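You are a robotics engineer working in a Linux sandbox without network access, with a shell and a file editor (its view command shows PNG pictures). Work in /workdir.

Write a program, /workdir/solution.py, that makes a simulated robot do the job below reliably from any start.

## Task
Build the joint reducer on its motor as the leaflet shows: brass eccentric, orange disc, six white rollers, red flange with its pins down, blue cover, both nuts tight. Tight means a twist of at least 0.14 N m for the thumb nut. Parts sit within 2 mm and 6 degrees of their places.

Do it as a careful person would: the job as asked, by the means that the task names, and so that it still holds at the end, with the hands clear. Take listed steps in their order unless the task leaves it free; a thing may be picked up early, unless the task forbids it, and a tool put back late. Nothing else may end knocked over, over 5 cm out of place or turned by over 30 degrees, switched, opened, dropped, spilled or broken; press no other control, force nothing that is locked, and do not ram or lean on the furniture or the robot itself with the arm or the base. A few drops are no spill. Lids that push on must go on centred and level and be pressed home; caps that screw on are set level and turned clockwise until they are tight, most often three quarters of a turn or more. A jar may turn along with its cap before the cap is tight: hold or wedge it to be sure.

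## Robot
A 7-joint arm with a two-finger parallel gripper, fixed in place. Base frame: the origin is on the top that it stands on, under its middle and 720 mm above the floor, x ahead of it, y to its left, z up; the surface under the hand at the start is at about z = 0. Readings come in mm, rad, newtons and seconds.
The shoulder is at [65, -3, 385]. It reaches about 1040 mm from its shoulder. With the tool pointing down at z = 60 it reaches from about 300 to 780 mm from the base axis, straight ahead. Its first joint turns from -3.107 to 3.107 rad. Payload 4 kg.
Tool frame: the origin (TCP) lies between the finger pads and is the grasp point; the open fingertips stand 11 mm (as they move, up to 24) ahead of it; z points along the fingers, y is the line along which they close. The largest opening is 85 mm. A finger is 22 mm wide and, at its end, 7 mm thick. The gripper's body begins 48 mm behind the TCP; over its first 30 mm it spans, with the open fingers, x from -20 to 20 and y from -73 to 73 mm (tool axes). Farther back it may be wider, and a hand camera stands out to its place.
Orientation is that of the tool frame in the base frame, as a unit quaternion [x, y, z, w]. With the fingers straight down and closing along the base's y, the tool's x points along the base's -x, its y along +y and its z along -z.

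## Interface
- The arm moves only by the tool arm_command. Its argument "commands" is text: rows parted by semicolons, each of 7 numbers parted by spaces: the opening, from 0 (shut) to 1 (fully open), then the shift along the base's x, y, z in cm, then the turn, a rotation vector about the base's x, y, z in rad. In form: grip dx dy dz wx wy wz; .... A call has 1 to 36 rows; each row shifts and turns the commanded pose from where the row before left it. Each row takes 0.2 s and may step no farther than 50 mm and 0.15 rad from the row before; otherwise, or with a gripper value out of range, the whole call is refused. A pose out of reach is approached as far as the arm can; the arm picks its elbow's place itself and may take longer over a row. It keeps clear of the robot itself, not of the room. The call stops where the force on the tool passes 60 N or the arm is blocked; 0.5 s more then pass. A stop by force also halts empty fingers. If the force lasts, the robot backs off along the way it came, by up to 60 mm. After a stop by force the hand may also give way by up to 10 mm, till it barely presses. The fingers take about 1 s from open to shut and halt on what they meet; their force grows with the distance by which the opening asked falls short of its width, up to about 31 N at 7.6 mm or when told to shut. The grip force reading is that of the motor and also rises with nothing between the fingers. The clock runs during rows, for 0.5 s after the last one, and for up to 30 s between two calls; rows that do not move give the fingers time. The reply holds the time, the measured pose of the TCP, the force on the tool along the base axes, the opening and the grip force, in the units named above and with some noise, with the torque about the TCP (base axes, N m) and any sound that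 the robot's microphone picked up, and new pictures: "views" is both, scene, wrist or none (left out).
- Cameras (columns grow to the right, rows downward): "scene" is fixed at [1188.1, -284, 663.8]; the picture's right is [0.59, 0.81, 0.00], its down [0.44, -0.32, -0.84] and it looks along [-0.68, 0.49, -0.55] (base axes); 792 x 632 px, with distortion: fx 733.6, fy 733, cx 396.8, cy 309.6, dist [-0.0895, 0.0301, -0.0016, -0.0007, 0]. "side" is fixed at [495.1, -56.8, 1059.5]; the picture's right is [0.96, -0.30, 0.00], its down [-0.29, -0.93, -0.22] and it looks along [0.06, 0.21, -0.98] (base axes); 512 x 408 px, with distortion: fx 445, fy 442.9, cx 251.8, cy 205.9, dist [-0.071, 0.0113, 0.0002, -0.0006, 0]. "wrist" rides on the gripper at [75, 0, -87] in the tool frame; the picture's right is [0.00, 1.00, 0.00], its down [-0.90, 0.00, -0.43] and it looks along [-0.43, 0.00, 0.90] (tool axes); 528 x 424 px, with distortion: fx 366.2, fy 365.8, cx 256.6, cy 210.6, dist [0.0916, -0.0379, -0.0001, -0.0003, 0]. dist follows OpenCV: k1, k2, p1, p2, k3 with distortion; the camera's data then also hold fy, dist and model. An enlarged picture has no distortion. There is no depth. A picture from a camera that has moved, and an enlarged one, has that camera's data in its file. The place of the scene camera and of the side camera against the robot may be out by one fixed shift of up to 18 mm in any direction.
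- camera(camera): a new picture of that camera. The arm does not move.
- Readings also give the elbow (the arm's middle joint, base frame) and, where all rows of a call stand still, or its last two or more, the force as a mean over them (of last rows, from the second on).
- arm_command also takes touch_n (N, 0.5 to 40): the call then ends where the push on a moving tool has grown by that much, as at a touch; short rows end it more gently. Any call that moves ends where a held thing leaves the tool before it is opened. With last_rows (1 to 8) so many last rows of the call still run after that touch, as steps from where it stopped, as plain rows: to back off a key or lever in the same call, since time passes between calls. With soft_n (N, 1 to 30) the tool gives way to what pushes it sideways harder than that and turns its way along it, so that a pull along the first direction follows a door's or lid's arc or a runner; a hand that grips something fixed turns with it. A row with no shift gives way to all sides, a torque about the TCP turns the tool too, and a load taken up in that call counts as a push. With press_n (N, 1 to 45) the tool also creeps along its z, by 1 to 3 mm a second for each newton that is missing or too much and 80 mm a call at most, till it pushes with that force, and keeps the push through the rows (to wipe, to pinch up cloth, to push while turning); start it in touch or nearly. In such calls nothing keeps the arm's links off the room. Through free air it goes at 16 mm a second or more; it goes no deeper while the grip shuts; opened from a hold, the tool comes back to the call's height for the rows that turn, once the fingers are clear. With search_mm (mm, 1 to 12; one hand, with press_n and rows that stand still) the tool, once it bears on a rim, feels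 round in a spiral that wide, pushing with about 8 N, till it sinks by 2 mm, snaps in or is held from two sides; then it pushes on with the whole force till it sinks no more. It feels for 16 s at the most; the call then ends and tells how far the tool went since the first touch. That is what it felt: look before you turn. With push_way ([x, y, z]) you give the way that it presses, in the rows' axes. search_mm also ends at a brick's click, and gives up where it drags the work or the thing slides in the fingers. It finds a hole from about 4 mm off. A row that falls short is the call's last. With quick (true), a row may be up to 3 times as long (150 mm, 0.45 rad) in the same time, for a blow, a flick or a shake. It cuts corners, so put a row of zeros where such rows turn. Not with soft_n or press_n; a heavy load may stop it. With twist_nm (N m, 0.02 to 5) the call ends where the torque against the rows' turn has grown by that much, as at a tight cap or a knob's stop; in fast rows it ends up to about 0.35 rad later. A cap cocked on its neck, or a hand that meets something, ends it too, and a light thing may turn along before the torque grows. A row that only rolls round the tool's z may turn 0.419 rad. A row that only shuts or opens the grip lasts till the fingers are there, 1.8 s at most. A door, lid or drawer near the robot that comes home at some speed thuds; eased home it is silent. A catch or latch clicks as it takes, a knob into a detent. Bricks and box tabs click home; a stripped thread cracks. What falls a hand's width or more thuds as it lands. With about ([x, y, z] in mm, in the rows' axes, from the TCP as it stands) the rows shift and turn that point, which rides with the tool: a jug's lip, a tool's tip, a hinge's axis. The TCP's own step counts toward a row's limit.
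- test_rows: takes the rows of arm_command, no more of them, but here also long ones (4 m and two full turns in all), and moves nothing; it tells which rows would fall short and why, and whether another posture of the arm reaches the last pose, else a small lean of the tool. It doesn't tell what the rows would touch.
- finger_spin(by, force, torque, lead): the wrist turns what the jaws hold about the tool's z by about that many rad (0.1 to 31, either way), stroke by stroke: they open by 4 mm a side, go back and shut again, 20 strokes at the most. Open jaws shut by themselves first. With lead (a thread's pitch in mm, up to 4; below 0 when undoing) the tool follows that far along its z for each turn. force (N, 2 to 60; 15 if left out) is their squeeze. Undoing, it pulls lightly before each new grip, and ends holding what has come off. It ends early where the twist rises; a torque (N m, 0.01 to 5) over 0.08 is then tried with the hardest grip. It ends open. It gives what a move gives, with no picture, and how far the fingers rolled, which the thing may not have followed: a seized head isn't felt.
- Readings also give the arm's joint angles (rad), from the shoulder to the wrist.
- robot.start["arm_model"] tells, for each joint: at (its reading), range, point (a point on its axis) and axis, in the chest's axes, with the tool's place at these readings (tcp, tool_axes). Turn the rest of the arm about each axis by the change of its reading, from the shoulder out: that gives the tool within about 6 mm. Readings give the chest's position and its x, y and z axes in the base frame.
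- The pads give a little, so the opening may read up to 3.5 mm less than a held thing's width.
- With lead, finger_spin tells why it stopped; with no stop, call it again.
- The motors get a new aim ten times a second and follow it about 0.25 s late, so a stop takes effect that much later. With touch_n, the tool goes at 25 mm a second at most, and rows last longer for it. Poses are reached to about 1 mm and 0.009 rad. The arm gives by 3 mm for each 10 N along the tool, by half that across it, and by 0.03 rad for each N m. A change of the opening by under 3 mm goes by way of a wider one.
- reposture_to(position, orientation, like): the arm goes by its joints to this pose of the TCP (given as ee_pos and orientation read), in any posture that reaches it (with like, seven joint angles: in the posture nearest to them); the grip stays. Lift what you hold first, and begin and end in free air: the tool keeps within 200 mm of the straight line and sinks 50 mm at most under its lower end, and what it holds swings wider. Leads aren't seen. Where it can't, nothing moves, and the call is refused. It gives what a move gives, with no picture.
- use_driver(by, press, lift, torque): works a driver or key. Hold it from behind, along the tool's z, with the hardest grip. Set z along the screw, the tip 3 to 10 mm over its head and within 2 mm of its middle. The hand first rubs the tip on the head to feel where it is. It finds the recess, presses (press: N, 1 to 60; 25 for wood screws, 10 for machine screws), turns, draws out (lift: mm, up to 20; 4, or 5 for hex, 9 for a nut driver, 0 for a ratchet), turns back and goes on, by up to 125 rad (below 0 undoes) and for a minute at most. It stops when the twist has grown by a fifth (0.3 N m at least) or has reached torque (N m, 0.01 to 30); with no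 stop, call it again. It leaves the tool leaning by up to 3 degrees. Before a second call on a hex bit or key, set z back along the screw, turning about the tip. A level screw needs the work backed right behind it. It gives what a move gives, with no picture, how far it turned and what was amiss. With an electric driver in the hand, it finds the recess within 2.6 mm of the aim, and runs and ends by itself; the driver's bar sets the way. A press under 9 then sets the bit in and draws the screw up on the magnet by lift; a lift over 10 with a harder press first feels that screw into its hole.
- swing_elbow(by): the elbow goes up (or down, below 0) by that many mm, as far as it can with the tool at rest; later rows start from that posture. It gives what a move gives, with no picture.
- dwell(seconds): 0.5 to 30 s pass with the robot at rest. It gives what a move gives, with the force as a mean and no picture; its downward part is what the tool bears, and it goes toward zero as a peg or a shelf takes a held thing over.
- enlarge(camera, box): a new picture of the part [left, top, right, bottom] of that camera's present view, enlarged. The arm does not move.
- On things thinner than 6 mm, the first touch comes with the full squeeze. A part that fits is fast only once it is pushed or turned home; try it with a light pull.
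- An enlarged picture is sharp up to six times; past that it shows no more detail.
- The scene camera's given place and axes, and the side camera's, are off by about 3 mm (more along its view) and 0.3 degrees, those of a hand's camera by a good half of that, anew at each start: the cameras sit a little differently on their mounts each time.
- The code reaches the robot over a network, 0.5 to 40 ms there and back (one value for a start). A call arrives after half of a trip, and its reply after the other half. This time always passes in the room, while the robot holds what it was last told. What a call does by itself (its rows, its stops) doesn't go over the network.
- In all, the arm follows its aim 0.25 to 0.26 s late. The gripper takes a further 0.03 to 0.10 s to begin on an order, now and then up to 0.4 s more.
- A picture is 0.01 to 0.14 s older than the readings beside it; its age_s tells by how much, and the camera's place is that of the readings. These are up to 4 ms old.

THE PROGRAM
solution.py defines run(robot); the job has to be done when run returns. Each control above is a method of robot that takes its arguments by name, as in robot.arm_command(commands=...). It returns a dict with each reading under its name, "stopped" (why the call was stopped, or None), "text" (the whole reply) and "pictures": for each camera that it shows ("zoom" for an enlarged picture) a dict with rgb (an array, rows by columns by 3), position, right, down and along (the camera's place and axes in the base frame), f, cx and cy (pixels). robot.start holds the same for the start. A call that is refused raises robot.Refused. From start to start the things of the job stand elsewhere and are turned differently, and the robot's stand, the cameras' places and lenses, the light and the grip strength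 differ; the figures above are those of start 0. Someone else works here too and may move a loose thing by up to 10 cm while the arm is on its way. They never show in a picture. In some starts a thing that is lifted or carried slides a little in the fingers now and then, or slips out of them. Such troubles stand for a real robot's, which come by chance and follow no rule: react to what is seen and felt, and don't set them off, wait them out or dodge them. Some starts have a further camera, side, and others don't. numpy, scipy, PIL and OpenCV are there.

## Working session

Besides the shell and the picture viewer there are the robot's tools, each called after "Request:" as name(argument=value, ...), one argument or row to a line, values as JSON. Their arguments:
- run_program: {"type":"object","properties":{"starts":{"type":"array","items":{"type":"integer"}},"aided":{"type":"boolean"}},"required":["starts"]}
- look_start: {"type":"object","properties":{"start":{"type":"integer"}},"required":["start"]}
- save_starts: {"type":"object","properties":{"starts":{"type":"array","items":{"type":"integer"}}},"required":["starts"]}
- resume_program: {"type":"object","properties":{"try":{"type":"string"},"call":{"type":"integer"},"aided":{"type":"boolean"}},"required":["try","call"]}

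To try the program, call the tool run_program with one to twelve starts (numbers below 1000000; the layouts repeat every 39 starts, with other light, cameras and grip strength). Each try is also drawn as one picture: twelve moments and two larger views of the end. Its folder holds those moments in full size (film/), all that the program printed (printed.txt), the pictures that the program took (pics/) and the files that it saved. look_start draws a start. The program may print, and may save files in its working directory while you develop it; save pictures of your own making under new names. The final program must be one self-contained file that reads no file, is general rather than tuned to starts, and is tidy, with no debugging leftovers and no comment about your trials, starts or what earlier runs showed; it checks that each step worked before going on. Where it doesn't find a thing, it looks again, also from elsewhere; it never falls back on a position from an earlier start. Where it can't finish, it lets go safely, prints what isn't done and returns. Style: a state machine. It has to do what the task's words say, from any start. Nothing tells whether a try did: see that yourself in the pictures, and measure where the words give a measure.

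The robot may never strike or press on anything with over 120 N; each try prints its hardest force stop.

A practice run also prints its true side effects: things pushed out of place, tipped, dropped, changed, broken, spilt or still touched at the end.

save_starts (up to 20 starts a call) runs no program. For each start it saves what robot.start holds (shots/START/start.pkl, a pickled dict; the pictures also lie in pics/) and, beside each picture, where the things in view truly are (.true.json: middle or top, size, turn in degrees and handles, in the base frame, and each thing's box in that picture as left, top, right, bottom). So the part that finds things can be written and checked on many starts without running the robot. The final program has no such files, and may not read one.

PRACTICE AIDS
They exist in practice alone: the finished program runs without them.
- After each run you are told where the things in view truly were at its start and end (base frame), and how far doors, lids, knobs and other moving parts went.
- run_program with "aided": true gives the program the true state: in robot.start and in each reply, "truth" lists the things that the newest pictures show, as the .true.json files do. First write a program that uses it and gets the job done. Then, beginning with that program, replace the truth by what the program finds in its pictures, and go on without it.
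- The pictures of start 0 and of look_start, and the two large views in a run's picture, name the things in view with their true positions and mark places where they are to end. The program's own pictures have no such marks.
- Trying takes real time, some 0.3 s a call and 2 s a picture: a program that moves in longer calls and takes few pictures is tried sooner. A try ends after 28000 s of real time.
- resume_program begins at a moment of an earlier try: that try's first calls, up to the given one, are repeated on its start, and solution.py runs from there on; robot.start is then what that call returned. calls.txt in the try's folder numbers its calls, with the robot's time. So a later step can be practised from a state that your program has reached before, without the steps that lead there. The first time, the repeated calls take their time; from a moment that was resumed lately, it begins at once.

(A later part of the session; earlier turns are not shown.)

```bash
cd /workdir && cat src/g_plan.py
```

```text
# ---------------------------------------------------------------- planning grasps

LEANS = np.radians([0, 15, 30, 45, 55, 62, -15, -28, -35, -46])
HEADINGS = np.arange(24) * TAU / 24
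DOWNWARD = np.diag([1.0, -1.0, -1.0])


@dataclass
class Stance:
    """Where the tool takes or leaves a part, and the pose in free air that it comes from and goes back to."""
    pose: Pose
    hover: Pose
    width: float
    opening: float
    merit: float


class Planner:
    def __init__(self, rig):
        self.rig, self.arm = rig, rig.arm
        self.failed, self.used_spots = [], []

    def stance(self, pose, width, part, guided=False, need=0.5):
        """The best way to grip or release the part with this much room for the hand, if any; a guided part may touch things."""
        rig, ease = self.rig, self.arm.ease(pose)
        if ease < 0.05 or any(np.linalg.norm(pose.p - other.p) < 6 and abs(pose.R - other.R).max() < 0.4 for other in self.failed):
            return None
        gaps = np.minimum((4.5, 2.5), (FULL_OPENING - width) / 2)
        rooms = {width + 2 * gap: min(rig.room(pose, width + 2 * gap, without=[part]), gap - 1) for gap in gaps}
        opening = max(rooms, key=rooms.get)
        room = min(rooms[opening], rig.room(pose, width, without=[part]))
        if room < need:
            return None
        held = Thing(part.shape, pose.inverse() @ part.pose)
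        for way in (UP, -pose.axis):
            least = room
            for distance in (6, 12, 20, 30, 40, 50, 60, 75, 90, 110):
                hover = pose.shifted(way * distance + UP * 4)
                least = min(least, rig.room(hover, opening, None if guided else held, without=[part]))
                if least < need or self.arm.ease(hover) < 0.05:
                    break
                if rig.room(hover, opening, held, without=[part], floor=LOW_FLOOR) > 9:
                    return Stance(pose, hover, width, opening, 0.3 * least + min(ease, 0.7))
        return None

    def seating(self, held, seat, need=0.5):
        """The best stance that puts a held part (posed in the tool's frame) on its seat."""
        width = 2 * held.shape.band.radius
        stances = [self.stance(seat @ spin @ held.pose.inverse(), width, Thing(held.shape, seat @ spin), True, need)
                   for spin in held.shape.turns()]
        return max(filter(None, stances), key=lambda stance: stance.merit, default=None)

    def trimming(self, eccentric):
        """The best stance round the top of the fitted eccentric, between the rollers and with the camera on its flat's side."""
        width = 2 * ECCENTRIC.band.radius
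        grasps = (Pose(UP * (ECCENTRIC.band.high + 1), tool_turn(k * TAU / 6)) @ Pose(-UP * fingertip(width)) for k in (0, 1, -1))
        stances = (self.stance(eccentric.pose @ grasp, width, eccentric, True) for grasp in grasps)
        return max(filter(None, stances), key=lambda stance: stance.merit, default=None)

    def straight_grasp(self, part, seat):
        """A grasp with which the part can be fitted: along its axis, or a little aslant for a seat close to the robot."""
        shape, width, guided = part.shape, 2 * part.shape.band.radius, apart(part.pose.p, seat.p) < 5
        cramped = self.arm.ease(Pose(seat.p + 25 * UP, tool_turn(self.arm.bearing(seat.p)))) < 0.2
        lean = -0.26 if cramped and shape is not NUT and not shape.lobed else 0.0
        tip = np.array([shape.band.x, 0, shape.band.high - shape.depth - 8 * lean])
        grasps = [Pose(tip, tool_turn(roll, lean)) @ Pose(-UP * fingertip(width)) for roll in ((0, np.pi) if shape.lobed else HEADINGS)]
        if shape.lobed:
            grasps = [spin @ grasp for spin in shape.turns() for grasp in grasps]
        stances = sorted(filter(None, (self.stance(part.pose @ grasp, width, part, guided) for grasp in grasps)),
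                         key=lambda stance: -stance.merit)
        chosen, most = None, -np.inf
        for stance in stances:
            if stance.merit + 1.45 <= most:
                break
            seating = self.seating(Thing(shape, stance.pose.inverse() @ part.pose), seat)
            if seating and stance.merit + seating.merit > most:
                chosen, most = stance, stance.merit + seating.merit
                if shape.fold > 1 and not shape.lobed:
                    break
        return chosen

    def slanted_grasps(self, part):
        """Grasps at any lean, as (tool pose, width, cost); the cost is less the more of the part lies well on the pads."""
        shape, pose, ways = part.shape, part.pose, []
        upward = pose.axis * np.sign(pose.axis[2])
        if upward[2] > 0.9:
            frames = [turn(swing(UP, upward)) @ turn_z(heading) for heading in HEADINGS[:12]]
        else:
            frames = [turn(bank * upward) @ turn_z(azimuth(upward)) for bank in (0, -0.4, 0.4)]
        for band in filter(None, (shape.band, shape.rim)):
            length = np.linspace((0, 0, band.low), (0, 0, band.high), 21)
            if shape.lobed:
                ways += [((pose @ spin).R @ (DOWNWARD if pose.axis[2] < 0 else np.eye(3)),
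                          pose @ spin @ (length + (LOBE_CONTACT, 0, 0)), 2 * band.radius) for spin in shape.turns()]
            else:
                ways += [(frame, pose @ length, 2 * band.radius) for frame in frames]
        if upward[2] < 0.2 and shape.size < 20:
            ways.append((turn_z(azimuth(upward) + np.pi / 2), pose.p + np.linspace(-3 * UP, 3 * UP, 21), np.ptp(shape.surface[:, 2])))
        for (frame, contact, width), back, lean in product(ways, (0, np.pi), LEANS):
            centre, tip = Pose(contact[10], frame @ tool_turn(back, lean)), fingertip(width)
            if self.arm.ease(centre.shifted(-centre.axis * (tip - 6))) < 0.05:
                continue
            for across, deep in product((0, -3, 3, -6, 6, -9, 9), (-1, 1, 3, 4.5, 6, 8, 11, 14)):
                tool = centre @ Pose(np.array([across, 0, deep - tip]))
                local = tool.inverse() @ contact
                inside = np.minimum(11.5 - abs(local[:, 0]), tip - local[:, 2])
                touching = np.clip(inside / 3, 0, 1).mean() * np.linalg.norm(contact[-1] - contact[0])
                if touching >= 4.0 and inside.max() > 2.8:
                    yield tool, width, (0.4 * angle_between(tool.axis, -UP) + 0.8 * abs(tool.R[2, 1]) + 0.02 * abs(across)
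                                        - 0.25 * (min(touching, 9) + min(inside.max(), 5)))

    @staticmethod
    def rests(held, tool, width, leeway=0.0):
        """How a held part may be let go, as (cost, its pose over the origin, how far it then falls), the cheapest first."""
        shape, pose, options = held.shape, tool @ held.pose, []
        ahead, needs = unit(np.cross(tool.R[:, 1], UP)), shape.handlings(pose)
        if abs(pose.axis @ tool.R[:, 1]) > 0.8:
            aims = [(1, unit(at_height(pose.axis, 0)))]
        else:
            aims = [(handlings + (1 <= int(needs) <= handlings), np.cos(tilt) * UP + np.sin(tilt) * ahead)
                    for degrees, handlings in shape.releases for tilt in np.radians(list({degrees, -degrees % 360}))]
        points, margins = hand_points(round(width + 3))
        for handlings, aim in aims:
            turned = turn(swing(pose.axis, aim)) @ pose.R
            rest = Pose(UP * -(shape.surface @ turned[2]).min(), turned)
            there = rest @ held.pose.inverse()
            lean = np.arctan2(there.R[2, 0], -there.R[2, 2])
            if -0.62 - leeway < lean < (1.3 if shape is COVER else 1.1) + leeway:
                fall = max(0.0, 1.2 - (points @ there.R[2] + there.p[2] - margins).min())
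                options.append((3 * handlings + 0.4 * abs(lean) + 0.4 * fall, rest.shifted(fall * UP), fall))
        return sorted(options, key=lambda option: option[0])

    def regrasp(self, part):
        """A grasp with which the part can be set down on a free spot, upright if that can be."""
        options, spots = [], self.free_spots(part)
        for tool, width, own in self.slanted_grasps(part):
            held = Thing(part.shape, tool.inverse() @ part.pose)
            options += [(own + cost, tool, width, held, rest) for cost, rest, fall in self.rests(held, tool, width)[:2] if fall < 4]
        chosen, least = None, np.inf
        for cost, tool, width, held, rest in sorted(options, key=lambda option: option[0]):
            if cost - 1.45 >= least:
                break
            stance = held.distance(hand_points(round(width + 3))[0], 5.0).min() > 0.7 and self.stance(tool, width, part)
            if stance and cost - stance.merit < least - 0.05 and self.setting(held, width, rest, spots, part):
                chosen, least = stance, cost - stance.merit
        return chosen

    def dragging(self, part):
        """How the shut fingers can bear on top of a part and draw it to where it has more room, as (stance, shift), or None."""
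        rig, shifts = self.rig, []
        body, column = part.pose @ part.shape.surface[::3], at_height(part.pose.p, 0) + np.outer((5, 40, 80), UP)
        rolls = part.shape.size < 20 and abs(part.pose.axis[2]) < 0.5
        for shift in (length * flat(heading) for heading, length in product(HEADINGS, (14, 28, 45))):
            gaps = [rig.bench.clearance(body + t * shift, without=[part], floor=-50) for t in np.linspace(0, 1, 6)]
            room = min(thing.distance(column + shift, 150.0).min() for thing in rig.bench.things(part))
            if min(gaps) > min(gaps[0], 2) - 1 and not (rolls and np.linalg.norm(np.cross(shift, part.pose.axis)) > 15):
                shifts.append((room + gaps[-1] - 0.2 * abs(apart(part.pose.p + shift, self.arm.shoulder) - 520), shift))
        for lean in (0.0, 0.3, -0.3, 0.55, -0.55, 0.8, 1.0):
            stances = []
            for heading in HEADINGS[::2]:
                pose = Pose(at_height(part.pose.p, body[:, 2].max() + 4), tool_turn(heading, lean))
                pose = pose @ Pose(np.array([9.0 * np.sign(lean), 0, -fingertip(0)]))
                while part.distance(pose @ hand_points(0)[0], 9.0).min() > 3.5 and (pose @ (UP * fingertip(0)))[2] > part.pose.p[2]:
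                    pose = pose.shifted(-UP)
                stances.append(self.stance(pose, 0.0, part, True))
            for (_, shift), stance in product(sorted(shifts, key=lambda option: -option[0])[:6], filter(None, stances)):
                poses = [stance.pose.shifted(t * shift - 5 * UP) for t in np.linspace(0, 1, 6)]
                if all(self.arm.ease(pose) > 0.05 and rig.room(pose, 0, without=[part]) > 1 for pose in poses):
                    return stance, shift
        return None

    def setting(self, held, width, rest, spots, part=None):
        """The stance with which a held part is let go like this on the first spot that suits."""
        for spot in spots:
            places = [Pose(spot, turn_z(heading)) @ rest for heading in HEADINGS]
            eases = [self.arm.ease(place @ held.pose.inverse()) for place in places]
            for k in np.argsort(eases)[::-1]:
                tool, there = places[k] @ held.pose.inverse(), Thing(held.shape, places[k])
                if eases[k] > 0.35 and self.onward(there, part) and self.rig.room(tool, width + 9, without=[part], floor=-50) > 6:
                    stance = self.stance(tool, width, there, True)
                    if stance:
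                        return stance
        return None

    def onward(self, there, part):
        """Whether a part let go like this comes to stand upright, or can be taken at a slant that turns it further."""
        axis = there.pose.axis
        if there.shape.handlings(there.pose) < 1:
            return True
        headings = HEADINGS[::2] if is_upright(there.pose) else [azimuth(axis), azimuth(-axis)][:1 + there.shape.reversible]
        turns = [tool_turn(heading + back, lean) for heading in headings for back, lean in ((0, -0.6), (np.pi, 1.05))]
        tools = [Pose(there.pose.p + 6 * UP - 20 * turned[:, 2], turned) for turned in turns]
        return any(self.arm.ease(tool) > 0.4 and self.rig.room(tool, 35, without=[part], floor=-50) > 6 for tool in tools)

    def setting_down(self, held, width):
        """The best stance to set down what is held."""
        spots = self.free_spots(Thing(held.shape, self.arm.pose @ held.pose))
        stances = (self.setting(held, width, rest, spots) for _, rest, _ in self.rests(held, self.arm.pose, width, 0.15))
        return next(filter(None, stances), None)

    def free_spots(self, part):
        """Some places, well apart and within easy reach, where the part has room on the bench, the best first."""
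        bench, spots = self.rig.bench, []
        need = max(part.shape.size + 8, part.shape.band.radius + 24)
        points = np.array([point for point, room in bench.ground if room > need]).reshape(-1, 3)
        columns = points[:, None] + np.outer((5, 40, 80), UP)
        room = np.min([thing.distance(columns, 150.0).min(axis=1) for thing in bench.things(part)], axis=0)
        reach = np.linalg.norm((points - self.arm.shoulder)[:, :2], axis=1)
        cost = 0.2 * np.linalg.norm(points - part.pose.p, axis=1) + 0.2 * abs(reach - 520) - np.minimum(room - need, 45)
        for k in np.argsort(cost):
            if (len(spots) < 16 and room[k] > need and 410 < reach[k] < 670
                    and all(apart(points[k], spot) > 50 for spot in spots + self.used_spots[-3:])):
                spots.append(points[k])
        return spots
```

```bash
cd /workdir && cat src/h_job.py
```

```text
# ---------------------------------------------------------------- the job

@dataclass(frozen=True)
class Step:
    """A part's place over the motor's plate, the top of what it goes over, and how far it is then screwed down."""
    shape: Part
    place: tuple
    entry: float
    thread: float = 0.0


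STEPS = (Step(ECCENTRIC, (-THROW, 0, 6), SHAFT_HEIGHT), Step(DISC, (-THROW, 0, 5), 12.0),
         *(Step(ROLLER, (*at, 10), PIN_HEIGHT if k % 3 else STUD_HEIGHT) for k, at in enumerate(circle_of(6, PIN_CIRCLE))),
         Step(FLANGE, (0, 0, 23), SHAFT_HEIGHT), Step(COVER, (0, 0, 29), 42.5),
         *(Step(NUT, (side * PIN_CIRCLE, 0, 39), STUD_HEIGHT, 6.0) for side in (1, -1)))
NUT_TORQUE, NUT_PITCH = 0.2, 1.0
ECCENTRIC_LEEWAY, ECCENTRIC_LIMIT = np.radians((2.5, 6.0))
MOST_SETBACKS, MOST_GRASPS, MOST_TRIMS = 30, 18, 6
SURVEYS = ((260, 440, 0.0), (230, 350, 0.5), (400, 440, 0.5))


class Job:
    """The states. Each is a method that does its work, checks it and returns the next state, or raises Trouble."""

    def __init__(self, robot):
        self.rig = Rig(robot)
        self.arm, self.bench, self.planner = self.rig.arm, self.rig.bench, Planner(self.rig)
        self.motor = self.sighting = self.part = self.stance = self.shift = self.origin = self.retreat = self.lost = None
        self.ready = self.for_seat = self.tight = self.dropped = False
        self.done = self.setbacks = self.grasps = self.surveys = self.misfits = self.trims = 0
        self.twist = np.inf

    @property
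    def step(self):
        return STEPS[self.done]

    @property
    def seat(self):
        return self.motor.pose @ Pose(np.array(self.step.place) + PLATE_TOP * UP)

    # Finding things

    def start(self):
        self.rig.untwist()
        return self.find_motor

    def find_motor(self):
        """Looks down on the bench from above its near part, at one bearing after another."""
        rig = self.rig
        rig.floor = HIGH_FLOOR
        for bearing in (0.0, 0.5, -0.5, 1.0, -1.0, 1.5, -1.5):
            if rig.stand_off(at_height(self.arm.shoulder + 480 * flat(bearing), 0), 450, heading=bearing):
                for guess in motor_guesses(rig.look(), 2):
                    view = rig.look_at(guess + 50 * UP, 95)
                    self.sighting = view, fit_motor(view, guess)
                    if self.sighting[1].score > 0.5:
                        return self.measure_motor
        raise Trouble("the motor is nowhere to be seen")

    def measure_motor(self):
        """Looks at the motor from three sides, which also tells how the camera really sits on the hand."""
        rig, (view, motor) = self.rig, self.sighting
        sightings, close_ups = [(view, motor.pose)], []
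        shaft = at_height(motor.pose.p, PLATE_TOP + SHAFT_HEIGHT)
        rig.floor = 120.0
        for side in (0.0, 1.75, -1.75):
            if rig.stand_off(shaft, 185, -CAMERA_SLANT, self.arm.bearing(shaft) + side):
                view = rig.look_at(shaft - 15 * UP, 62)
                seen = refine(slide(motor, [view], 10, 1.0), [view], (5, 5, 4, 0.01, 0.01, 0.05), reaches=(3, 2, 1.2, 0.8, 0.5, 0.4, 0.3))
                if seen.score > 0.45:
                    sightings.append((view, seen.pose))
                    close_ups.append(rig.look_at(shaft, 0))
        if len(close_ups) < 2:
            raise Trouble("the motor could not be measured")
        pose, rig.mount_error = calibrate(sightings)
        for view in close_ups:
            view.camera = view.stated @ rig.mount_error
        flats = [sum(refine(Thing(SHAFT_END, pose.turned(UP * half)), [view], (0.2, 0.2, 0, 0, 0, 0), reaches=(0.4, 0.3)).score
                     for view in close_ups) for half in (0, np.pi)]
        self.motor = Thing(MOTOR, pose.turned(UP * np.pi * np.argmax(flats)))
        self.bench.fixtures.append(self.motor)
        return self.survey

    def survey(self):
        """Looks over the whole bench, each time from other places."""
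        rig, bench, middle, views = self.rig, self.bench, self.motor.pose.p, []
        radius, distance, offset = SURVEYS[self.surveys % len(SURVEYS)]
        self.surveys += 1
        wall_known = any(thing.shape is LEAFLET for thing in bench.fixtures)
        radius, rig.floor = (radius, LOW_FLOOR) if wall_known else (min(radius, SURVEYS[0][0]), HIGH_FLOOR)
        for place in [middle, *(middle + radius * flat(self.arm.bearing(middle) + offset + k * TAU / 6) for k in range(6))]:
            if rig.stand_off(place, distance, heading=self.arm.bearing(place), without=bench.things()):
                views += rig.tiles()
        if not views:
            raise Trouble("the bench could not be looked over")
        bench.fixtures += find_fixtures(views, self.motor, bench.fixtures)
        bench.loose = [thing for thing in bench.loose
                       if (thing.refusals and self.surveys % 4 if thing.shape is CLUTTER else thing.score > 0.7)]
        bench.tint = bench_tint(views) if bench.tint is None else bench.tint
        bench.take_stock(views, missing=self.step.shape if self.surveys > 1 else None)
        bench.ground += bare_ground(views, bench.fixtures, [thing for thing in bench.loose if thing.shape is not CLUTTER], bench.tint)
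        rig.floor = LOW_FLOOR
        return self.choose

    def search(self):
        """Looks round the place where a part was lost."""
        bench, lost, before = self.bench, self.lost, self.bench.things()
        if self.rig.stand_off(at_height(lost.pose.p, 0), 330, without=before):
            bench.take_stock(self.rig.tiles(), missing=lost.shape)
        found = any(thing.shape is lost.shape and thing.score > 0.6 for thing in bench.things(*before))
        if not found and apart(lost.pose.p, self.motor.pose.p) < 130:
            return self.search_motor
        self.lost = None
        return self.choose

    def search_motor(self):
        """Looks whether the lost part lies on top of the motor."""
        shape, self.lost = self.lost.shape, None
        views = self.two_views(self.motor.pose @ (0, 0, PLATE_TOP + 20), 200, 64, self.bench.things())
        self.part = views and find_stray(shape, views, self.motor, self.bench.things(), self.bench.tint)
        if not self.part:
            return self.choose
        self.bench.loose.append(self.part)
        return self.inspect

    def two_views(self, place, distance, half, without):
        """Enlarged views of the place from above and from the side, as far as the camera can get them."""
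        return [self.rig.look_at(place, half) for slant, spread in ((-0.9, 0.2), (0.0, 0.9))
                if self.rig.stand_off(place, distance, slant, spread=spread, without=without)][::-1]

    def choose(self):
        if self.done == len(STEPS):
            return self.park
        if self.step.shape is FLANGE and abs(self.twist) > ECCENTRIC_LEEWAY and self.trims <= MOST_TRIMS:
            return self.check_eccentric
        parts = [thing for thing in self.bench.loose if thing.shape is self.step.shape]
        if not parts:
            self.setbacks += 3
            return self.survey if self.setbacks <= MOST_SETBACKS else self.give_up
        self.part = max(parts, key=lambda part: min(part.score, 0.62) + 0.25 * is_upright(part.pose) - 0.3 * part.refusals
                        - apart(part.pose.p, self.seat.p) / 1e4)
        return self.inspect

    def inspect(self):
        """Measures the part from close by, from the side and from above, and takes stock of its neighbours."""
        rig, bench, part, place = self.rig, self.bench, self.part, self.part.pose.p
        views = self.two_views(place, 170 + part.shape.size, part.shape.size + 24, [part])
        bench.loose.remove(part)
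        if not views:
            bench.loose.append(Thing(CLUTTER, Pose(at_height(place, 0))))
            raise Trouble("the camera cannot get a view of the part")
        seen = identify(PALE if part.shape in PALE else (part.shape,), place, views, bench.things(), 0.55)
        if not is_upright(part.pose) or place[2] > PLATE_TOP:
            seen = likeliest([seen, refine(part, views, (2, 2, 1.5, 0.15, 0.15, 0.15), bench.things())], 1)[0]
        if seen.score < 0.45:
            self.lost = part if is_upright(part.pose) and part.score > 0.55 else None
            if place[2] < PLATE_TOP and (seen.score > 0.33 or (seen.score > 0.2 and not self.lost)):
                bench.loose.append(Thing(CLUTTER, Pose(at_height(place, 0)), refusals=int(seen.score < 0.4)))
            raise Trouble(f"there is no {part.shape.name} where one was seen")
        self.part = replace(settled(seen, bench.fixtures), refusals=part.refusals)
        bench.loose.append(self.part)
        bench.take_stock([rig.look()], self.part)
        self.ready = seen.shape is self.step.shape
        if seen.shape is not part.shape:
            return self.choose
        return self.read_pins if self.ready and seen.shape is FLANGE and seen.pose.axis[2] > 0.95 else self.plan

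    def read_pins(self):
        """Looks under the flange's plate to see how its pins are turned; if they do not show, it must go elsewhere first."""
        rig, part = self.rig, self.part
        foot = part.pose @ (0, 0, -13)
        for side in (None, 1.5, -1.5):
            if rig.stand_off(foot, 190, -1.1, side and self.arm.bearing(foot) + side, 0.2, [part]):
                yaw = pins_turn(part, rig.look_at(foot, 26), self.bench.things(part))
                if yaw is not None:
                    part.pose = part.pose.turned(UP * (yaw - part.pose.yaw))
                    return self.plan
        self.ready = self.grasps >= 3
        return self.plan

    # Handling a part

    def plan(self):
        """Takes the part straight to its seat if it can, else to a better place first, else makes room round it."""
        part, planner = self.part, self.planner
        self.stance = planner.straight_grasp(part, self.seat) if self.ready else None
        self.for_seat = self.stance is not None
        self.stance = self.stance or planner.regrasp(part)
        return self.pick if self.stance else self.make_room

    def make_room(self):
        """Drags a part that the fingers cannot get round into the open, or else moves its neighbour."""
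        part = self.part
        part.refusals += 1
        self.setbacks += 1
        near = [thing for thing in self.bench.loose if thing.shape is not CLUTTER and thing.refusals < part.refusals
                and apart(thing.pose.p, part.pose.p) < thing.shape.size + 70]
        if self.setbacks <= MOST_SETBACKS:
            if not near or self.setbacks % 3:
                self.stance, self.shift = self.planner.dragging(part) or (None, None)
                if self.stance:
                    return self.drag
            if near:
                self.part = min(near, key=lambda thing: apart(thing.pose.p, part.pose.p) - thing.shape.size)
                return self.inspect
        raise Trouble(f"the fingers cannot get at the {part.shape.name}")

    def drag(self):
        """Bears on the part with the shut fingers and draws it along."""
        arm, stance, part = self.arm, self.stance, self.part
        self.planner.failed.append(stance.pose)
        arm.grip(0)
        self.rig.travel(stance.hover)
        self.retreat = stance.hover.p
        self.rig.approach(stance.pose)
        self.bench.loose.remove(part)
        self.lost, start = replace(part, pose=part.pose.shifted(self.shift)), arm.pose.p
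        arm.press([STILL] * 8, press_n=6)
        arm.move(arm.aim.shifted(self.shift), 4.0, touch_n=15)
        self.retreat = self.retreat + at_height(arm.pose.p - start, 0)
        self.back_out()
        return self.search

    def pick(self):
        rig, arm, part, stance = self.rig, self.arm, self.part, self.stance
        self.grasps += 1
        if self.grasps > MOST_GRASPS:
            return self.give_up
        self.planner.failed.append(stance.pose)
        arm.grip(stance.opening)
        rig.travel(stance.hover)
        view = rig.look_at(part.pose.p, part.shape.size + 20)
        seen = refine(part, [view], (1, 1, 0, 0, 0, 0), self.bench.things(part))
        if seen.shown > 3 * part.shape.size and (seen.score < 0.33 or apart(seen.pose.p, part.pose.p) > 2.5):
            raise Trouble(f"the {part.shape.name} has moved")
        self.retreat = stance.hover.p
        rig.approach(stance.pose)
        if abs(arm.grip(0) - stance.width) > 3.5:
            arm.grip(stance.opening)
            raise Trouble(f"the fingers did not get the {part.shape.name}")
        self.planner.failed.pop()
        held = arm.pose.inverse() @ part.pose
        rig.held, arm.load_width = Thing(part.shape, held.shifted((0, 0 if part.shape.lobed else -held.p[1], 0))), arm.width
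        self.bench.loose.remove(part)
        if self.for_seat and self.step.thread and apart(part.pose.p, self.seat.p) < 2:
            return self.screw
        self.origin = stance
        rig.feel_held(carried=False)
        self.back_out()
        return self.carry if self.for_seat else self.set_down

    def back_out(self):
        if self.retreat is not None:
            self.arm.move(Pose(self.retreat, self.arm.aim.R), 15.0)
            self.retreat = None

    def set_down(self):
        rig, arm = self.rig, self.arm
        stance = self.planner.setting_down(rig.held, arm.width) or self.origin
        place = stance.pose @ rig.held.pose
        rig.travel(stance.hover)
        rig.feel_held()
        goal = stance.pose.shifted(UP * (place.p[2] - (stance.pose @ rig.held.pose.p)[2]))
        self.retreat = stance.hover.p
        rig.approach(goal.shifted(3 * UP))
        arm.correct(goal.shifted(-3 * UP), 2.0, touch_n=3)
        self.part = toppled(Thing(rig.held.shape, arm.pose @ rig.held.pose))
        self.bench.loose.append(self.part)
        self.planner.used_spots.append(self.part.pose.p)
        rig.release(stance.opening)
        self.back_out()
        return self.inspect if self.part.shape is self.step.shape else self.choose

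    def carry(self):
        """Brings the part over its seat, and again if it has shifted in the fingers on the way."""
        rig = self.rig
        for _ in range(3):
            stance, before = self.planner.seating(rig.held, self.seat, -0.5), rig.held.pose
            if not stance:
                break
            rig.travel(stance.hover)
            rig.feel_held()
            self.stance = replace(stance, pose=stance.pose @ before @ rig.held.pose.inverse())
            if np.linalg.norm(before.p - rig.held.pose.p) < 1.5 and angle_between(before.axis, rig.held.pose.axis) < 0.03:
                return self.insert
        return self.set_down

    def insert(self):
        """Lowers the part onto its seat, or onto its thread; where it catches, the hand feels for the hole."""
        rig, arm, step = self.rig, self.arm, self.step
        goal = self.stance.pose.shifted(UP * step.thread)
        self.retreat = self.stance.hover.p
        rig.approach(self.stance.pose.shifted(UP * (step.entry + 2 - step.place[2] - step.shape.surface[:, 2].min())))
        arm.correct(goal.shifted(-2 * UP), 2.0 if step.thread else 4.0, touch_n=4 if step.thread else 8)
        for _ in range(2):
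            if arm.pose.p[2] > goal.p[2] + 2:
                arm.press([STILL] * 3, press_n=12, search_mm=3)
        if arm.pose.p[2] > goal.p[2] + 2:
            self.misfits += 1
            raise Trouble(f"the {step.shape.name} does not go home")
        if step.thread:
            return self.screw
        rig.release(self.stance.opening)
        return self.verify

    def screw(self):
        """Turns the nut down until the twist rises to the tightening torque."""
        self.rig.held = None
        stops = (self.arm.spin(by=30, torque=NUT_TORQUE, lead=NUT_PITCH) for _ in range(6))
        self.tight = "rose to the torque" in next(filter(None, stops), "")
        return self.verify

    def verify(self):
        """Looks whether the part is on its seat, stuck above it, or gone."""
        rig, bench, step, seat = self.rig, self.bench, self.step, self.seat
        self.back_out()
        views, things = [rig.look_at(seat.p, step.shape.size + 24)], bench.things()
        slack = (0.7, 0.7, 1.0, 0, 0, 0.1 * (step.shape.fold < 24))
        seated, *raised = (refine(Thing(step.shape, seat.shifted(UP * up)), views, slack, things) for up in (0, *range(5, 32, 3)))
        seen = best([seated] + [replace(thing, score=thing.score - 0.08) for thing in raised])
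        if seen.score > 0.4 and seen.pose.p[2] < seat.p[2] + 3.5 and (self.tight or not step.thread):
            bench.fitted.append(Thing(step.shape, seat))
            self.done += 1
            self.setbacks = self.grasps = self.misfits = 0
            self.tight = False
            self.planner = Planner(rig)
            return self.choose
        if seen.score > 0.4:
            bench.loose.append(seen)
        else:
            self.lost = Thing(step.shape, seat)
        raise Trouble(f"the {step.shape.name} is not on its seat")

    def check_eccentric(self):
        """The eccentric has play on its shaft, so the disc and the rollers may have pushed it round."""
        rig, eccentric = self.rig, self.bench.fitted[0]
        self.trims += 1
        self.stance = self.planner.trimming(eccentric)
        if not self.stance:
            raise Trouble("the fingers cannot get at the eccentric")
        self.arm.grip(self.stance.opening)
        rig.travel(self.stance.hover)
        twist = eccentric_turn(eccentric, rig.look_at(eccentric.pose.p, 24), self.bench.things(eccentric))
        if twist is None:
            self.planner.failed.append(self.stance.pose)
            return self.choose
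        self.twist = twist
        return self.trim if abs(twist) > ECCENTRIC_LEEWAY and self.trims <= MOST_TRIMS else self.choose

    def trim(self):
        """With the fingertips on the disc, takes the eccentric lightly by its top and turns it back."""
        arm, stance, shaft = self.arm, self.stance, Pose(self.motor.pose.p)
        self.retreat = stance.hover.p
        self.rig.approach(stance.pose)
        arm.press([STILL] * 8, press_n=5)
        arm.grip(stance.width - 3.5)
        arm.move(shaft.turned(-self.twist * UP) @ shaft.inverse() @ arm.aim)
        arm.grip(stance.opening)
        self.back_out()
        return self.check_eccentric

    # Troubles and endings

    def after(self, trouble):
        """The state that follows a trouble."""
        self.setbacks += 1
        self.dropped = isinstance(trouble, Dropped)
        if self.dropped:
            self.lost = Thing(self.rig.held.shape, self.arm.pose @ self.rig.held.pose)
            self.rig.held, self.arm.load_width = None, 0.0
        beyond = self.setbacks - MOST_SETBACKS
        return self.recover if beyond <= 0 else self.give_up if beyond <= 5 else None

    def recover(self):
        if self.dropped and apart(self.lost.pose.p, self.seat.p) < 5:
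            self.lost = None
            return self.verify
        self.back_out()
        if self.motor is None:
            return self.find_motor
        if self.rig.held:
            return self.carry if self.for_seat and self.misfits % 2 else self.set_down
        return self.choose if self.lost is None else self.search

    def give_up(self):
        self.setbacks = max(self.setbacks, MOST_SETBACKS + 1)
        self.back_out()
        if self.rig.held:
            self.set_down()
        return self.park

    def park(self):
        self.rig.travel(self.rig.neutral(Pose(at_height(self.arm.pose.p, 350))))
        return None


def run(robot):
    job = Job(robot)
    state = job.start
    while state:
        try:
            state = state()
        except (Trouble, robot.Refused) as trouble:
            state = job.after(trouble)
    undone = [step.shape.name for step in STEPS[job.done:]]
    if job.trims and abs(job.twist) > ECCENTRIC_LIMIT:
        undone.append("setting the eccentric square to the shaft's flat")
    print("Not done: " + ", ".join(undone) if undone else "The reducer is built.")
```

```bash
cd /workdir && cat dev/hooks.py dev/x_drop.py dev/lib2.py dev/digest.py; ls dev my runs | head -200; df -h /workdir | tail -1
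```

```text
import json,functools,pickle,time,traceback
LOG=open('log.txt','w')
def log(*a): print(*a,file=LOG,flush=True)
np.set_printoptions(precision=1,suppress=True,linewidth=220)
VIEWS=[]; TRACE=[]; STATES=[]; G={}
NAMES={'brass eccentric':ECCENTRIC,'lobed disc':DISC,'ring roller':ROLLER,'output flange':FLANGE,'reducer cover':COVER,'thumb nut':NUT}
class Spy:
    def __init__(s,r): s.r=r; s.start=r.start; s.Refused=r.Refused; s.n=0; s.last=r.start; s.truth=r.start.get('truth') or []; s.clock=0
    def __getattr__(s,k):
        f=getattr(s.r,k)
        def g(**kw):
            rep=f(**kw); s.n+=1; s.last=rep; s.clock=rep.get('clock',s.clock)
            if k in('camera','enlarge'): s.truth=rep.get('truth') or []
            t=rep['text']
            if 'joint angles' in rep and k not in('camera','enlarge'): TRACE.append((s.n,rep['ee_pos'],rep['orientation'],rep['joint angles'],rep['gripper_width'],kw.get('commands'),time.time()))
            if k=='finger_spin' or 'press_n' in kw or rep.get('stopped') or 'sound' in t or 'heard' in t:
                log('     ',s.n,k,{a:b for a,b in kw.items() if a not in('commands','position','orientation','like')},'p',np.array(rep.get('ee_pos',0)),'w',rep.get('gripper_width'),'|',t[t.rfind(']]')+2:].replace('\n',' ')[:170])
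            return rep
        return g
def near_truth(thing):
    T=[t for t in G['robot'].truth if NAMES.get(t['name']) is thing.shape]
    if not T: return ''
    t=min(T,key=lambda t:np.linalg.norm(thing.pose.p-t['centre']))
    return f"err{thing.pose.p-t['centre']} truetilt {t['tilt']}"
def show(t): return f"{t.shape.name[:4]}{t.pose.p.round().astype(int)}"+('' if t.shape is CLUTTER else f"t{np.degrees(angle_between(t.pose.axis,UP)):.0f}s{t.score*100:.0f}")
def dump(t): return t and (t.shape.name,t.pose.p,t.pose.R,t.score)
_view=Rig.view
def view(self,picture):
    v=_view(self,picture); v.n=self.robot.n
    VIEWS.append(dict(n=v.n,pic={k:x for k,x in picture.items() if k!='rgb'},tool=(v.blinds[0].pose.p,v.blinds[0].pose.R),width=self.arm.width,mount=(self.mount_error.p,self.mount_error.R),truth=self.robot.truth))
    return v
Rig.view=view
_untwist=Rig.untwist
def untwist(self):
    log('   UNTWIST',self.arm.pose.p,self.arm.joints); _untwist(self)
Rig.untwist=untwist
_feel=Rig.feel_held
def feel(self,**kw):
    b=self.held.pose; v=_feel(self,**kw); h=self.held
    log('   held',self.robot.n,h.pose.p,'d',h.pose.p-b.p,np.degrees(turn_of(h.pose.R@b.R.T)),f's{h.score:.2f} w{self.arm.width}',near_truth(Thing(h.shape,v.blinds[0].pose@h.pose))); return v
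Rig.feel_held=feel
_stock=Bench.take_stock
def stock(self,views,*a,**k):
    b=list(self.loose); _stock(self,views,*a,**k)
    new=[show(t) for t in self.loose if t not in b]; gone=[show(t) for t in b if t not in self.loose]
    if new or gone: log('   stock +',' '.join(new),' -',' '.join(gone))
Bench.take_stock=stock
_identify=identify
def identify(shapes,place,views,things,sure=None):
    t=_identify(shapes,place,views,things,*([sure] if sure else []))
    if sure: log('   ident',[v.n for v in views],show(t),'d',t.pose.p-place,near_truth(t))
    return t
_pins=pins_turn
def pins_turn(f,v,o):
    y=_pins(f,v,o); T=[t for t in G['robot'].truth if t['name']=='output flange']
    log('   pins',v.n,y and round(np.degrees(y)),'err',y and T and round(np.degrees(wrap(y-np.radians(T[0]['yaw']+36),TAU/5)),1)); return y
_shaft=eccentric_turn
def eccentric_turn(e,v,o):
    y=_shaft(e,v,o); T=[t for t in G['robot'].truth if t['name']=='brass eccentric']
    log('   shaft',v.n,y and round(np.degrees(y),1),'true',T and round(np.degrees(wrap(np.radians(T[0]['yaw']+180)-e.pose.yaw)),1)); return y
_best=best
def best(things):
    things=list(things); t=_best(things)
    if G.get('state')=='verify': log('   verify',(G['job'].seat.inverse()@t.pose).p,f'yaw{np.degrees((G["job"].seat.inverse()@t.pose).yaw):.1f} s{t.score:.2f}',[round(x.score*100) for x in things],near_truth(t))
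    return t
def wrap_state(name):
    f=getattr(Job,name)
    def g(self):
        G['job']=self; G['state']=name; r=G['robot']; t0=time.process_time(); n0=r.n
        STATES.append(dict(n=r.n,state=name,done=self.done,fix=[dump(t) for t in self.bench.fixtures],loose=[dump(t) for t in self.bench.loose],fitted=[dump(t) for t in self.bench.fitted],part=dump(self.part),held=dump(self.rig.held),tool=(self.arm.pose.p,self.arm.pose.R)))
        note=''
        try:
            nxt=f(self)
            if name=='plan' and self.stance:
                l=np.degrees(np.linalg.norm(lean_and_heading(self.stance.pose)[0])); note=f'seat={self.for_seat} lean{l:.0f} m{self.stance.merit:.2f} w{self.stance.width:.0f} o{self.stance.opening:.0f} h{(self.stance.pose.inverse()@self.part.pose).p}'
            if name=='survey': note=' '.join(show(t) for t in self.bench.fixtures[1:])+f' ground{len(self.bench.ground)}'
            if name=='choose' and nxt.__name__=='inspect': note=show(self.part)
            if name=='search_motor' and self.part: note=show(self.part)+near_truth(self.part)
            if name=='make_room': note=f'{nxt.__name__} {show(self.part)} {self.shift}'+(f' lean{np.degrees(np.linalg.norm(lean_and_heading(self.stance.pose)[0])):.0f}' if self.stance else '')
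            if name=='insert': note=f'{self.arm.pose.p-self.stance.pose.p}'
            return nxt
        except Exception as e:
            note=f'!!! {type(e).__name__}: {e}'
            if isinstance(e,(Trouble,r.Refused)): G.setdefault('troubles',[]).append(f'{self.done}:{name}:{str(e)[-22:]}')
            raise
        finally:
            log(f'{n0}-{r.n} [{self.done}] {name} {time.process_time()-t0:.0f}s',note)
            if name in('survey','verify','park','recover'): pickle.dump((VIEWS,STATES,np.array([[*p,d] for p,d in self.bench.ground]),self.bench.tint,self.arm.shoulder),open('views.pkl','wb'))
    g.__name__=name; setattr(Job,name,g)
for _n in 'start find_motor measure_motor survey search search_motor choose inspect read_pins check_eccentric trim plan make_room drag pick set_down carry insert screw verify recover give_up park'.split(): wrap_state(_n)
_run=run
def run(robot):
    G['robot']=robot=Spy(robot)
    try: _run(robot)
    except Exception: log(traceback.format_exc()); print('CRASH',traceback.format_exc()[-300:])
    j=G['job']; pickle.dump((VIEWS,STATES,np.array([[*p,d] for p,d in j.bench.ground]),j.bench.tint,j.arm.shoulder),open('views.pkl','wb'))
    pickle.dump(TRACE,open('trace.pkl','wb'))
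    print(f'calls {robot.n} cpu {time.process_time():.0f}',' '.join(G.get('troubles',[]))[:400])
DROPPED=set()
_travel=Rig.travel
def travel(self,goal):
    job=G.get('job'); rng=G.setdefault('rng',np.random.default_rng(int(abs(self.lens['f']*1000))))
    if self.held and G['state']=='carry' and job.done not in DROPPED and job.done in DROP_AT:
        DROPPED.add(job.done); arm=self.arm; poses=self.route(goal)
        far=[k for k,p in enumerate(poses) if apart(p.p,goal.p)<130] or [len(poses)-1]
        k=min(int(rng.choice(far)),35); poses=poses[:k+1][-36:]
        rows=[(b.p-a.p,turn_of(b.R@a.R.T)) for a,b in zip([arm.aim,*poses],poses)]
        g=[0.0]*len(rows); g[-1]=min(1,(arm.width+12)/85)
        if len(g)>1 and rng.random()<0.5: g[-2]=g[-1]
        arm.note(self.robot.arm_command(commands='; '.join(' '.join(f'{x:.5f}' for x in (a,*s/10,*w)) for a,(s,w) in zip(g,rows))))
        arm.aim=poses[-1]
        log('   FORCED DROP',self.held.shape.name,arm.pose.p,'from motor %.0f'%apart(arm.pose.p,job.motor.pose.p))
        arm.send([STILL]*6)
    return _travel(self,goal)
Rig.travel=travel
DROP_AT={0,1,3,7,8,9,10,11}
from lib import *
SH={s.name:s for s in (MOTOR,PEDESTAL,LEAFLET,PEG_BOARD,DISC_HOLDER,CLUTTER,ECCENTRIC,DISC,ROLLER,FLANGE,COVER,NUT)}
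NAMES={'brass eccentric':ECCENTRIC,'lobed disc':DISC,'ring roller':ROLLER,'output flange':FLANGE,'reducer cover':COVER,'thumb nut':NUT}
def th(d): return d and Thing(SH[d[0]],Pose(d[1],d[2]),d[3])
def show(t): return f"{t.shape.name[:4]}{t.pose.p.round().astype(int)}"+('' if t.shape is CLUTTER else f"t{np.degrees(angle_between(t.pose.axis,UP)):.0f}s{t.score*100:.0f}")
class Fake:
    Refused=KeyError
    def __init__(s,n): s.start=pickle.load(open(f'/workdir/shots/{int(n)%39}/start.pkl','rb'))
class Run:
    def __init__(s,run):
        s.run=run; s.recs,s.states,s.ground,s.tint,s.shoulder=pickle.load(open(f'/workdir/runs/{run}/views.pkl','rb'))
        fs=[f for f in glob.glob(f'/workdir/runs/{run}/pics/*.png') if not os.path.basename(f).startswith('000') and 'scene' not in f and 'side' not in f]
        s.fs=sorted(fs,key=lambda f:int(os.path.basename(f).split('_')[0])); s.ns=[r['n'] for r in s.recs]
    def rec(s,n): return s.recs[s.ns.index(n)]
    def img(s,n): return cv2.imread(s.fs[s.ns.index(n)])
    def __getitem__(s,n):
        r=s.rec(n); v=View({**r['pic'],'rgb':s.img(n)[:,:,::-1]},Pose(*r['mount']),[Thing(hand_shape(round(r['width'])),Pose(*r['tool']))]); v.n=n; v.truth=r['truth']; return v
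    def between(s,a,b): return [n for n in s.ns if a<n<=b]
    def state(s,n,name=None): return [x for x in s.states if x['n']<=n and name in(None,x['state'])][-1]
    def job(s,n,name=None):
        st=s.state(n,name); job=Job(Fake(s.run.split('start')[1])); b=job.bench; job.arm.shoulder=s.shoulder
        b.fixtures,b.loose,b.fitted=([th(d) for d in st[k]] for k in('fix','loose','fitted')); b.tint=s.tint; b.ground=[(g[:3],g[3]) for g in s.ground]
        job.motor=b.fixtures[1] if len(b.fixtures)>1 else None; job.done=st['done']; job.rig.held=th(st['held']); job.arm.pose=job.arm.aim=Pose(*st['tool']); job.rig.floor=LOW_FLOOR
        if st['part']: job.part=next((t for t in b.loose if np.allclose(t.pose.p,st['part'][1])),th(st['part']))
        return job
def pics(run,ns,cols=4,w=380):
    R=run if isinstance(run,Run) else Run(run); sheet([R.img(n) for n in ns],cols,w,[str(n) for n in ns])
import sys,re,glob,numpy as np
for d in sorted(sum((glob.glob(f'/workdir/runs/{a}*') for a in sys.argv[1:]),[])):
    L=open(d+'/log.txt').read().split('\n'); print('##',d[14:])
    S={'ident':[],'held':[],'verify':[]}; spins=[]; ins=[]
    for i,l in enumerate(L):
        w=l.split()
        if not w: continue
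        if w[0]=='ident': S['ident'].append(re.search(r'([a-z])[a-z]+\[.*?\]t\d+s(-?\d+)',l).expand(r'\1\2'))
        elif w[0]=='held':
            m=re.search(r'd \[(.*?)\] \[(.*?)\] s(-?[\d.]+)',l); dd=np.array(m[1].split(),float); rr=np.array(m[2].split(),float); S['held'].append(float(m[3]))
            if np.abs(dd).max()>1.6 or np.abs(rr).max()>2.5 or float(m[3])<0.42: print('  ',l.strip()[:130],'<',[x for x in L[i:i+9] if re.match(r'\d+-',x)][0][:24])
        elif w[0]=='verify': S['verify'].append(re.search(r's(-?[\d.]+) \[',l)[1][2:])
        elif 'finger_spin' in l: spins.append(re.search(r'rolled: ([-\d.]+)',l)[1][:4]+('!' if 'twist' in l else '?'+l.split('stopped')[1][:60]+'? ' if 'stopped' in l else ''))
        elif w[0] in('pins','shaft'): ins.append(' '.join([w[0][0]]+w[2:]).replace(' true ','/').replace(' err ','/').replace(' ',''))
        elif 'search_mm' in l: ins.append(w[0]+':'+l.split('|')[1].strip()[18:34])
        elif '!!!' in l or 'UNTWIST' in l or 'Traceback' in l or ('arm_command' in l and 'as much as was asked' not in l and 'left the tool' not in l): print('  ',l.strip()[:170])
        elif w[0]=='stock' and i>4: print('  ',l.strip()[:150])
    print('   ident',' '.join(S['ident']),'| held min %.2f'%min(S['held'],default=0),'| ver',' '.join(S['verify']),'| spin',' '.join(spins),'| srch',' '.join(ins))
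dev:
build.py
collect.py
digest.py
dimfit.py
e1.py
e2.py
ed.py
exlib.py
hooks.py
lib.py
lib2.py
mk_ident.py
mont.py
resume.py
t_ba.py
t_cal.py
t_closed.py
t_clue.py
t_clue2.py
t_col.py
t_dbg.py
t_dbg2.py
t_dim4.py
t_dim_motor.py
t_dim_motor2.py
t_dim_motor3.py
t_dim_parts.py
t_drops.py
t_ecc.py
t_ecc2.py
t_ecc3.py
t_ecc4.py
t_fix.py
t_fl.py
t_fl2.py
t_fl3.py
t_fl4.py
t_fl5.py
t_fl6.py
t_flat.py
t_hand.py
t_hue.py
t_ident.py
t_ins.py
t_ins2.py
t_keen.py
t_look.py
t_mem.py
t_miss.py
t_mosaic.py
t_mot2.py
t_motor0.py
t_parts.py
t_ped.py
t_pl2.py
t_pl3.py
t_plan.py
t_prof.py
t_prof2.py
t_rand.py
t_route.py
t_stats.py
t_trace.py
t_trim.py
t_x.py
t_yaw.py
tl.py
truthful.py
x_asm.py
x_dith.py
x_drop.py
x_fl.py
x_mistrim.py
x_resume.py
x_settle.py
x_sing.py
x_stop.py
x_survey.py
x_trim.py

my:
a.png
b.png
bare_010_start0.png
bare_010_start27.png
bare_011_start10.png
bare_011_start2.png
bare_011_start20.png
bare_011_start24.png
bare_011_start25.png
bare_011_start26.png
bare_011_start3.png
bare_011_start32.png
bare_011_start36.png
bare_011_start5.png
bare_011_start6.png
bare_011_start9.png
bench_010_start0.pkl
bench_010_start27.pkl
bench_011_start10.pkl
bench_011_start2.pkl
bench_011_start20.pkl
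bench_011_start24.pkl
bench_011_start25.pkl
bench_011_start26.pkl
bench_011_start3.pkl
bench_011_start32.pkl
bench_011_start36.pkl
bench_011_start5.pkl
bench_011_start6.pkl
bench_011_start9.pkl
cal.pkl
clues.pkl
cover.png
disc.png
eccentric.png
fix_010_start0.pkl
fix_010_start27.pkl
fix_011_start10.pkl
fix_011_start2.pkl
fix_011_start20.pkl
fix_011_start24.pkl
fix_011_start25.pkl
fix_011_start26.pkl
fix_011_start3.pkl
fix_011_start32.pkl
fix_011_start36.pkl
fix_011_start5.pkl
fix_011_start6.pkl
fix_011_start9.pkl
flange.png
ident.pkl
mot.pkl
nut.png
roller.png
scn.pkl
sheet0.png
sheet18.png
sheet27.png
sheet36.png
sheet9.png
src_bak_023
src_bak_027

runs:
003_start1
004_start1
005_start1
006_start1
007_start0
007_start5
007_start9
008_start20
008_start22
008_start25
008_start26
008_start27
008_start3
008_start30
008_start36
008_start6
008_start7
009_start0
010_start0
010_start27
011_start10
011_start2
011_start20
011_start24
011_start25
011_start26
011_start3
011_start32
011_start36
011_start5
011_start6
011_start9
012_start29
012_start34
013_start29
014_start21
014_start29
014_start34
016_start0
016_start27
016_start5
016_start6
017_start27
018_start197
018_start198
018_start201
018_start202
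018_start204
018_start205
018_start215
018_start217
018_start219
018_start220
018_start221
/dev/vda        252G  5.1G   77G   7% /
```

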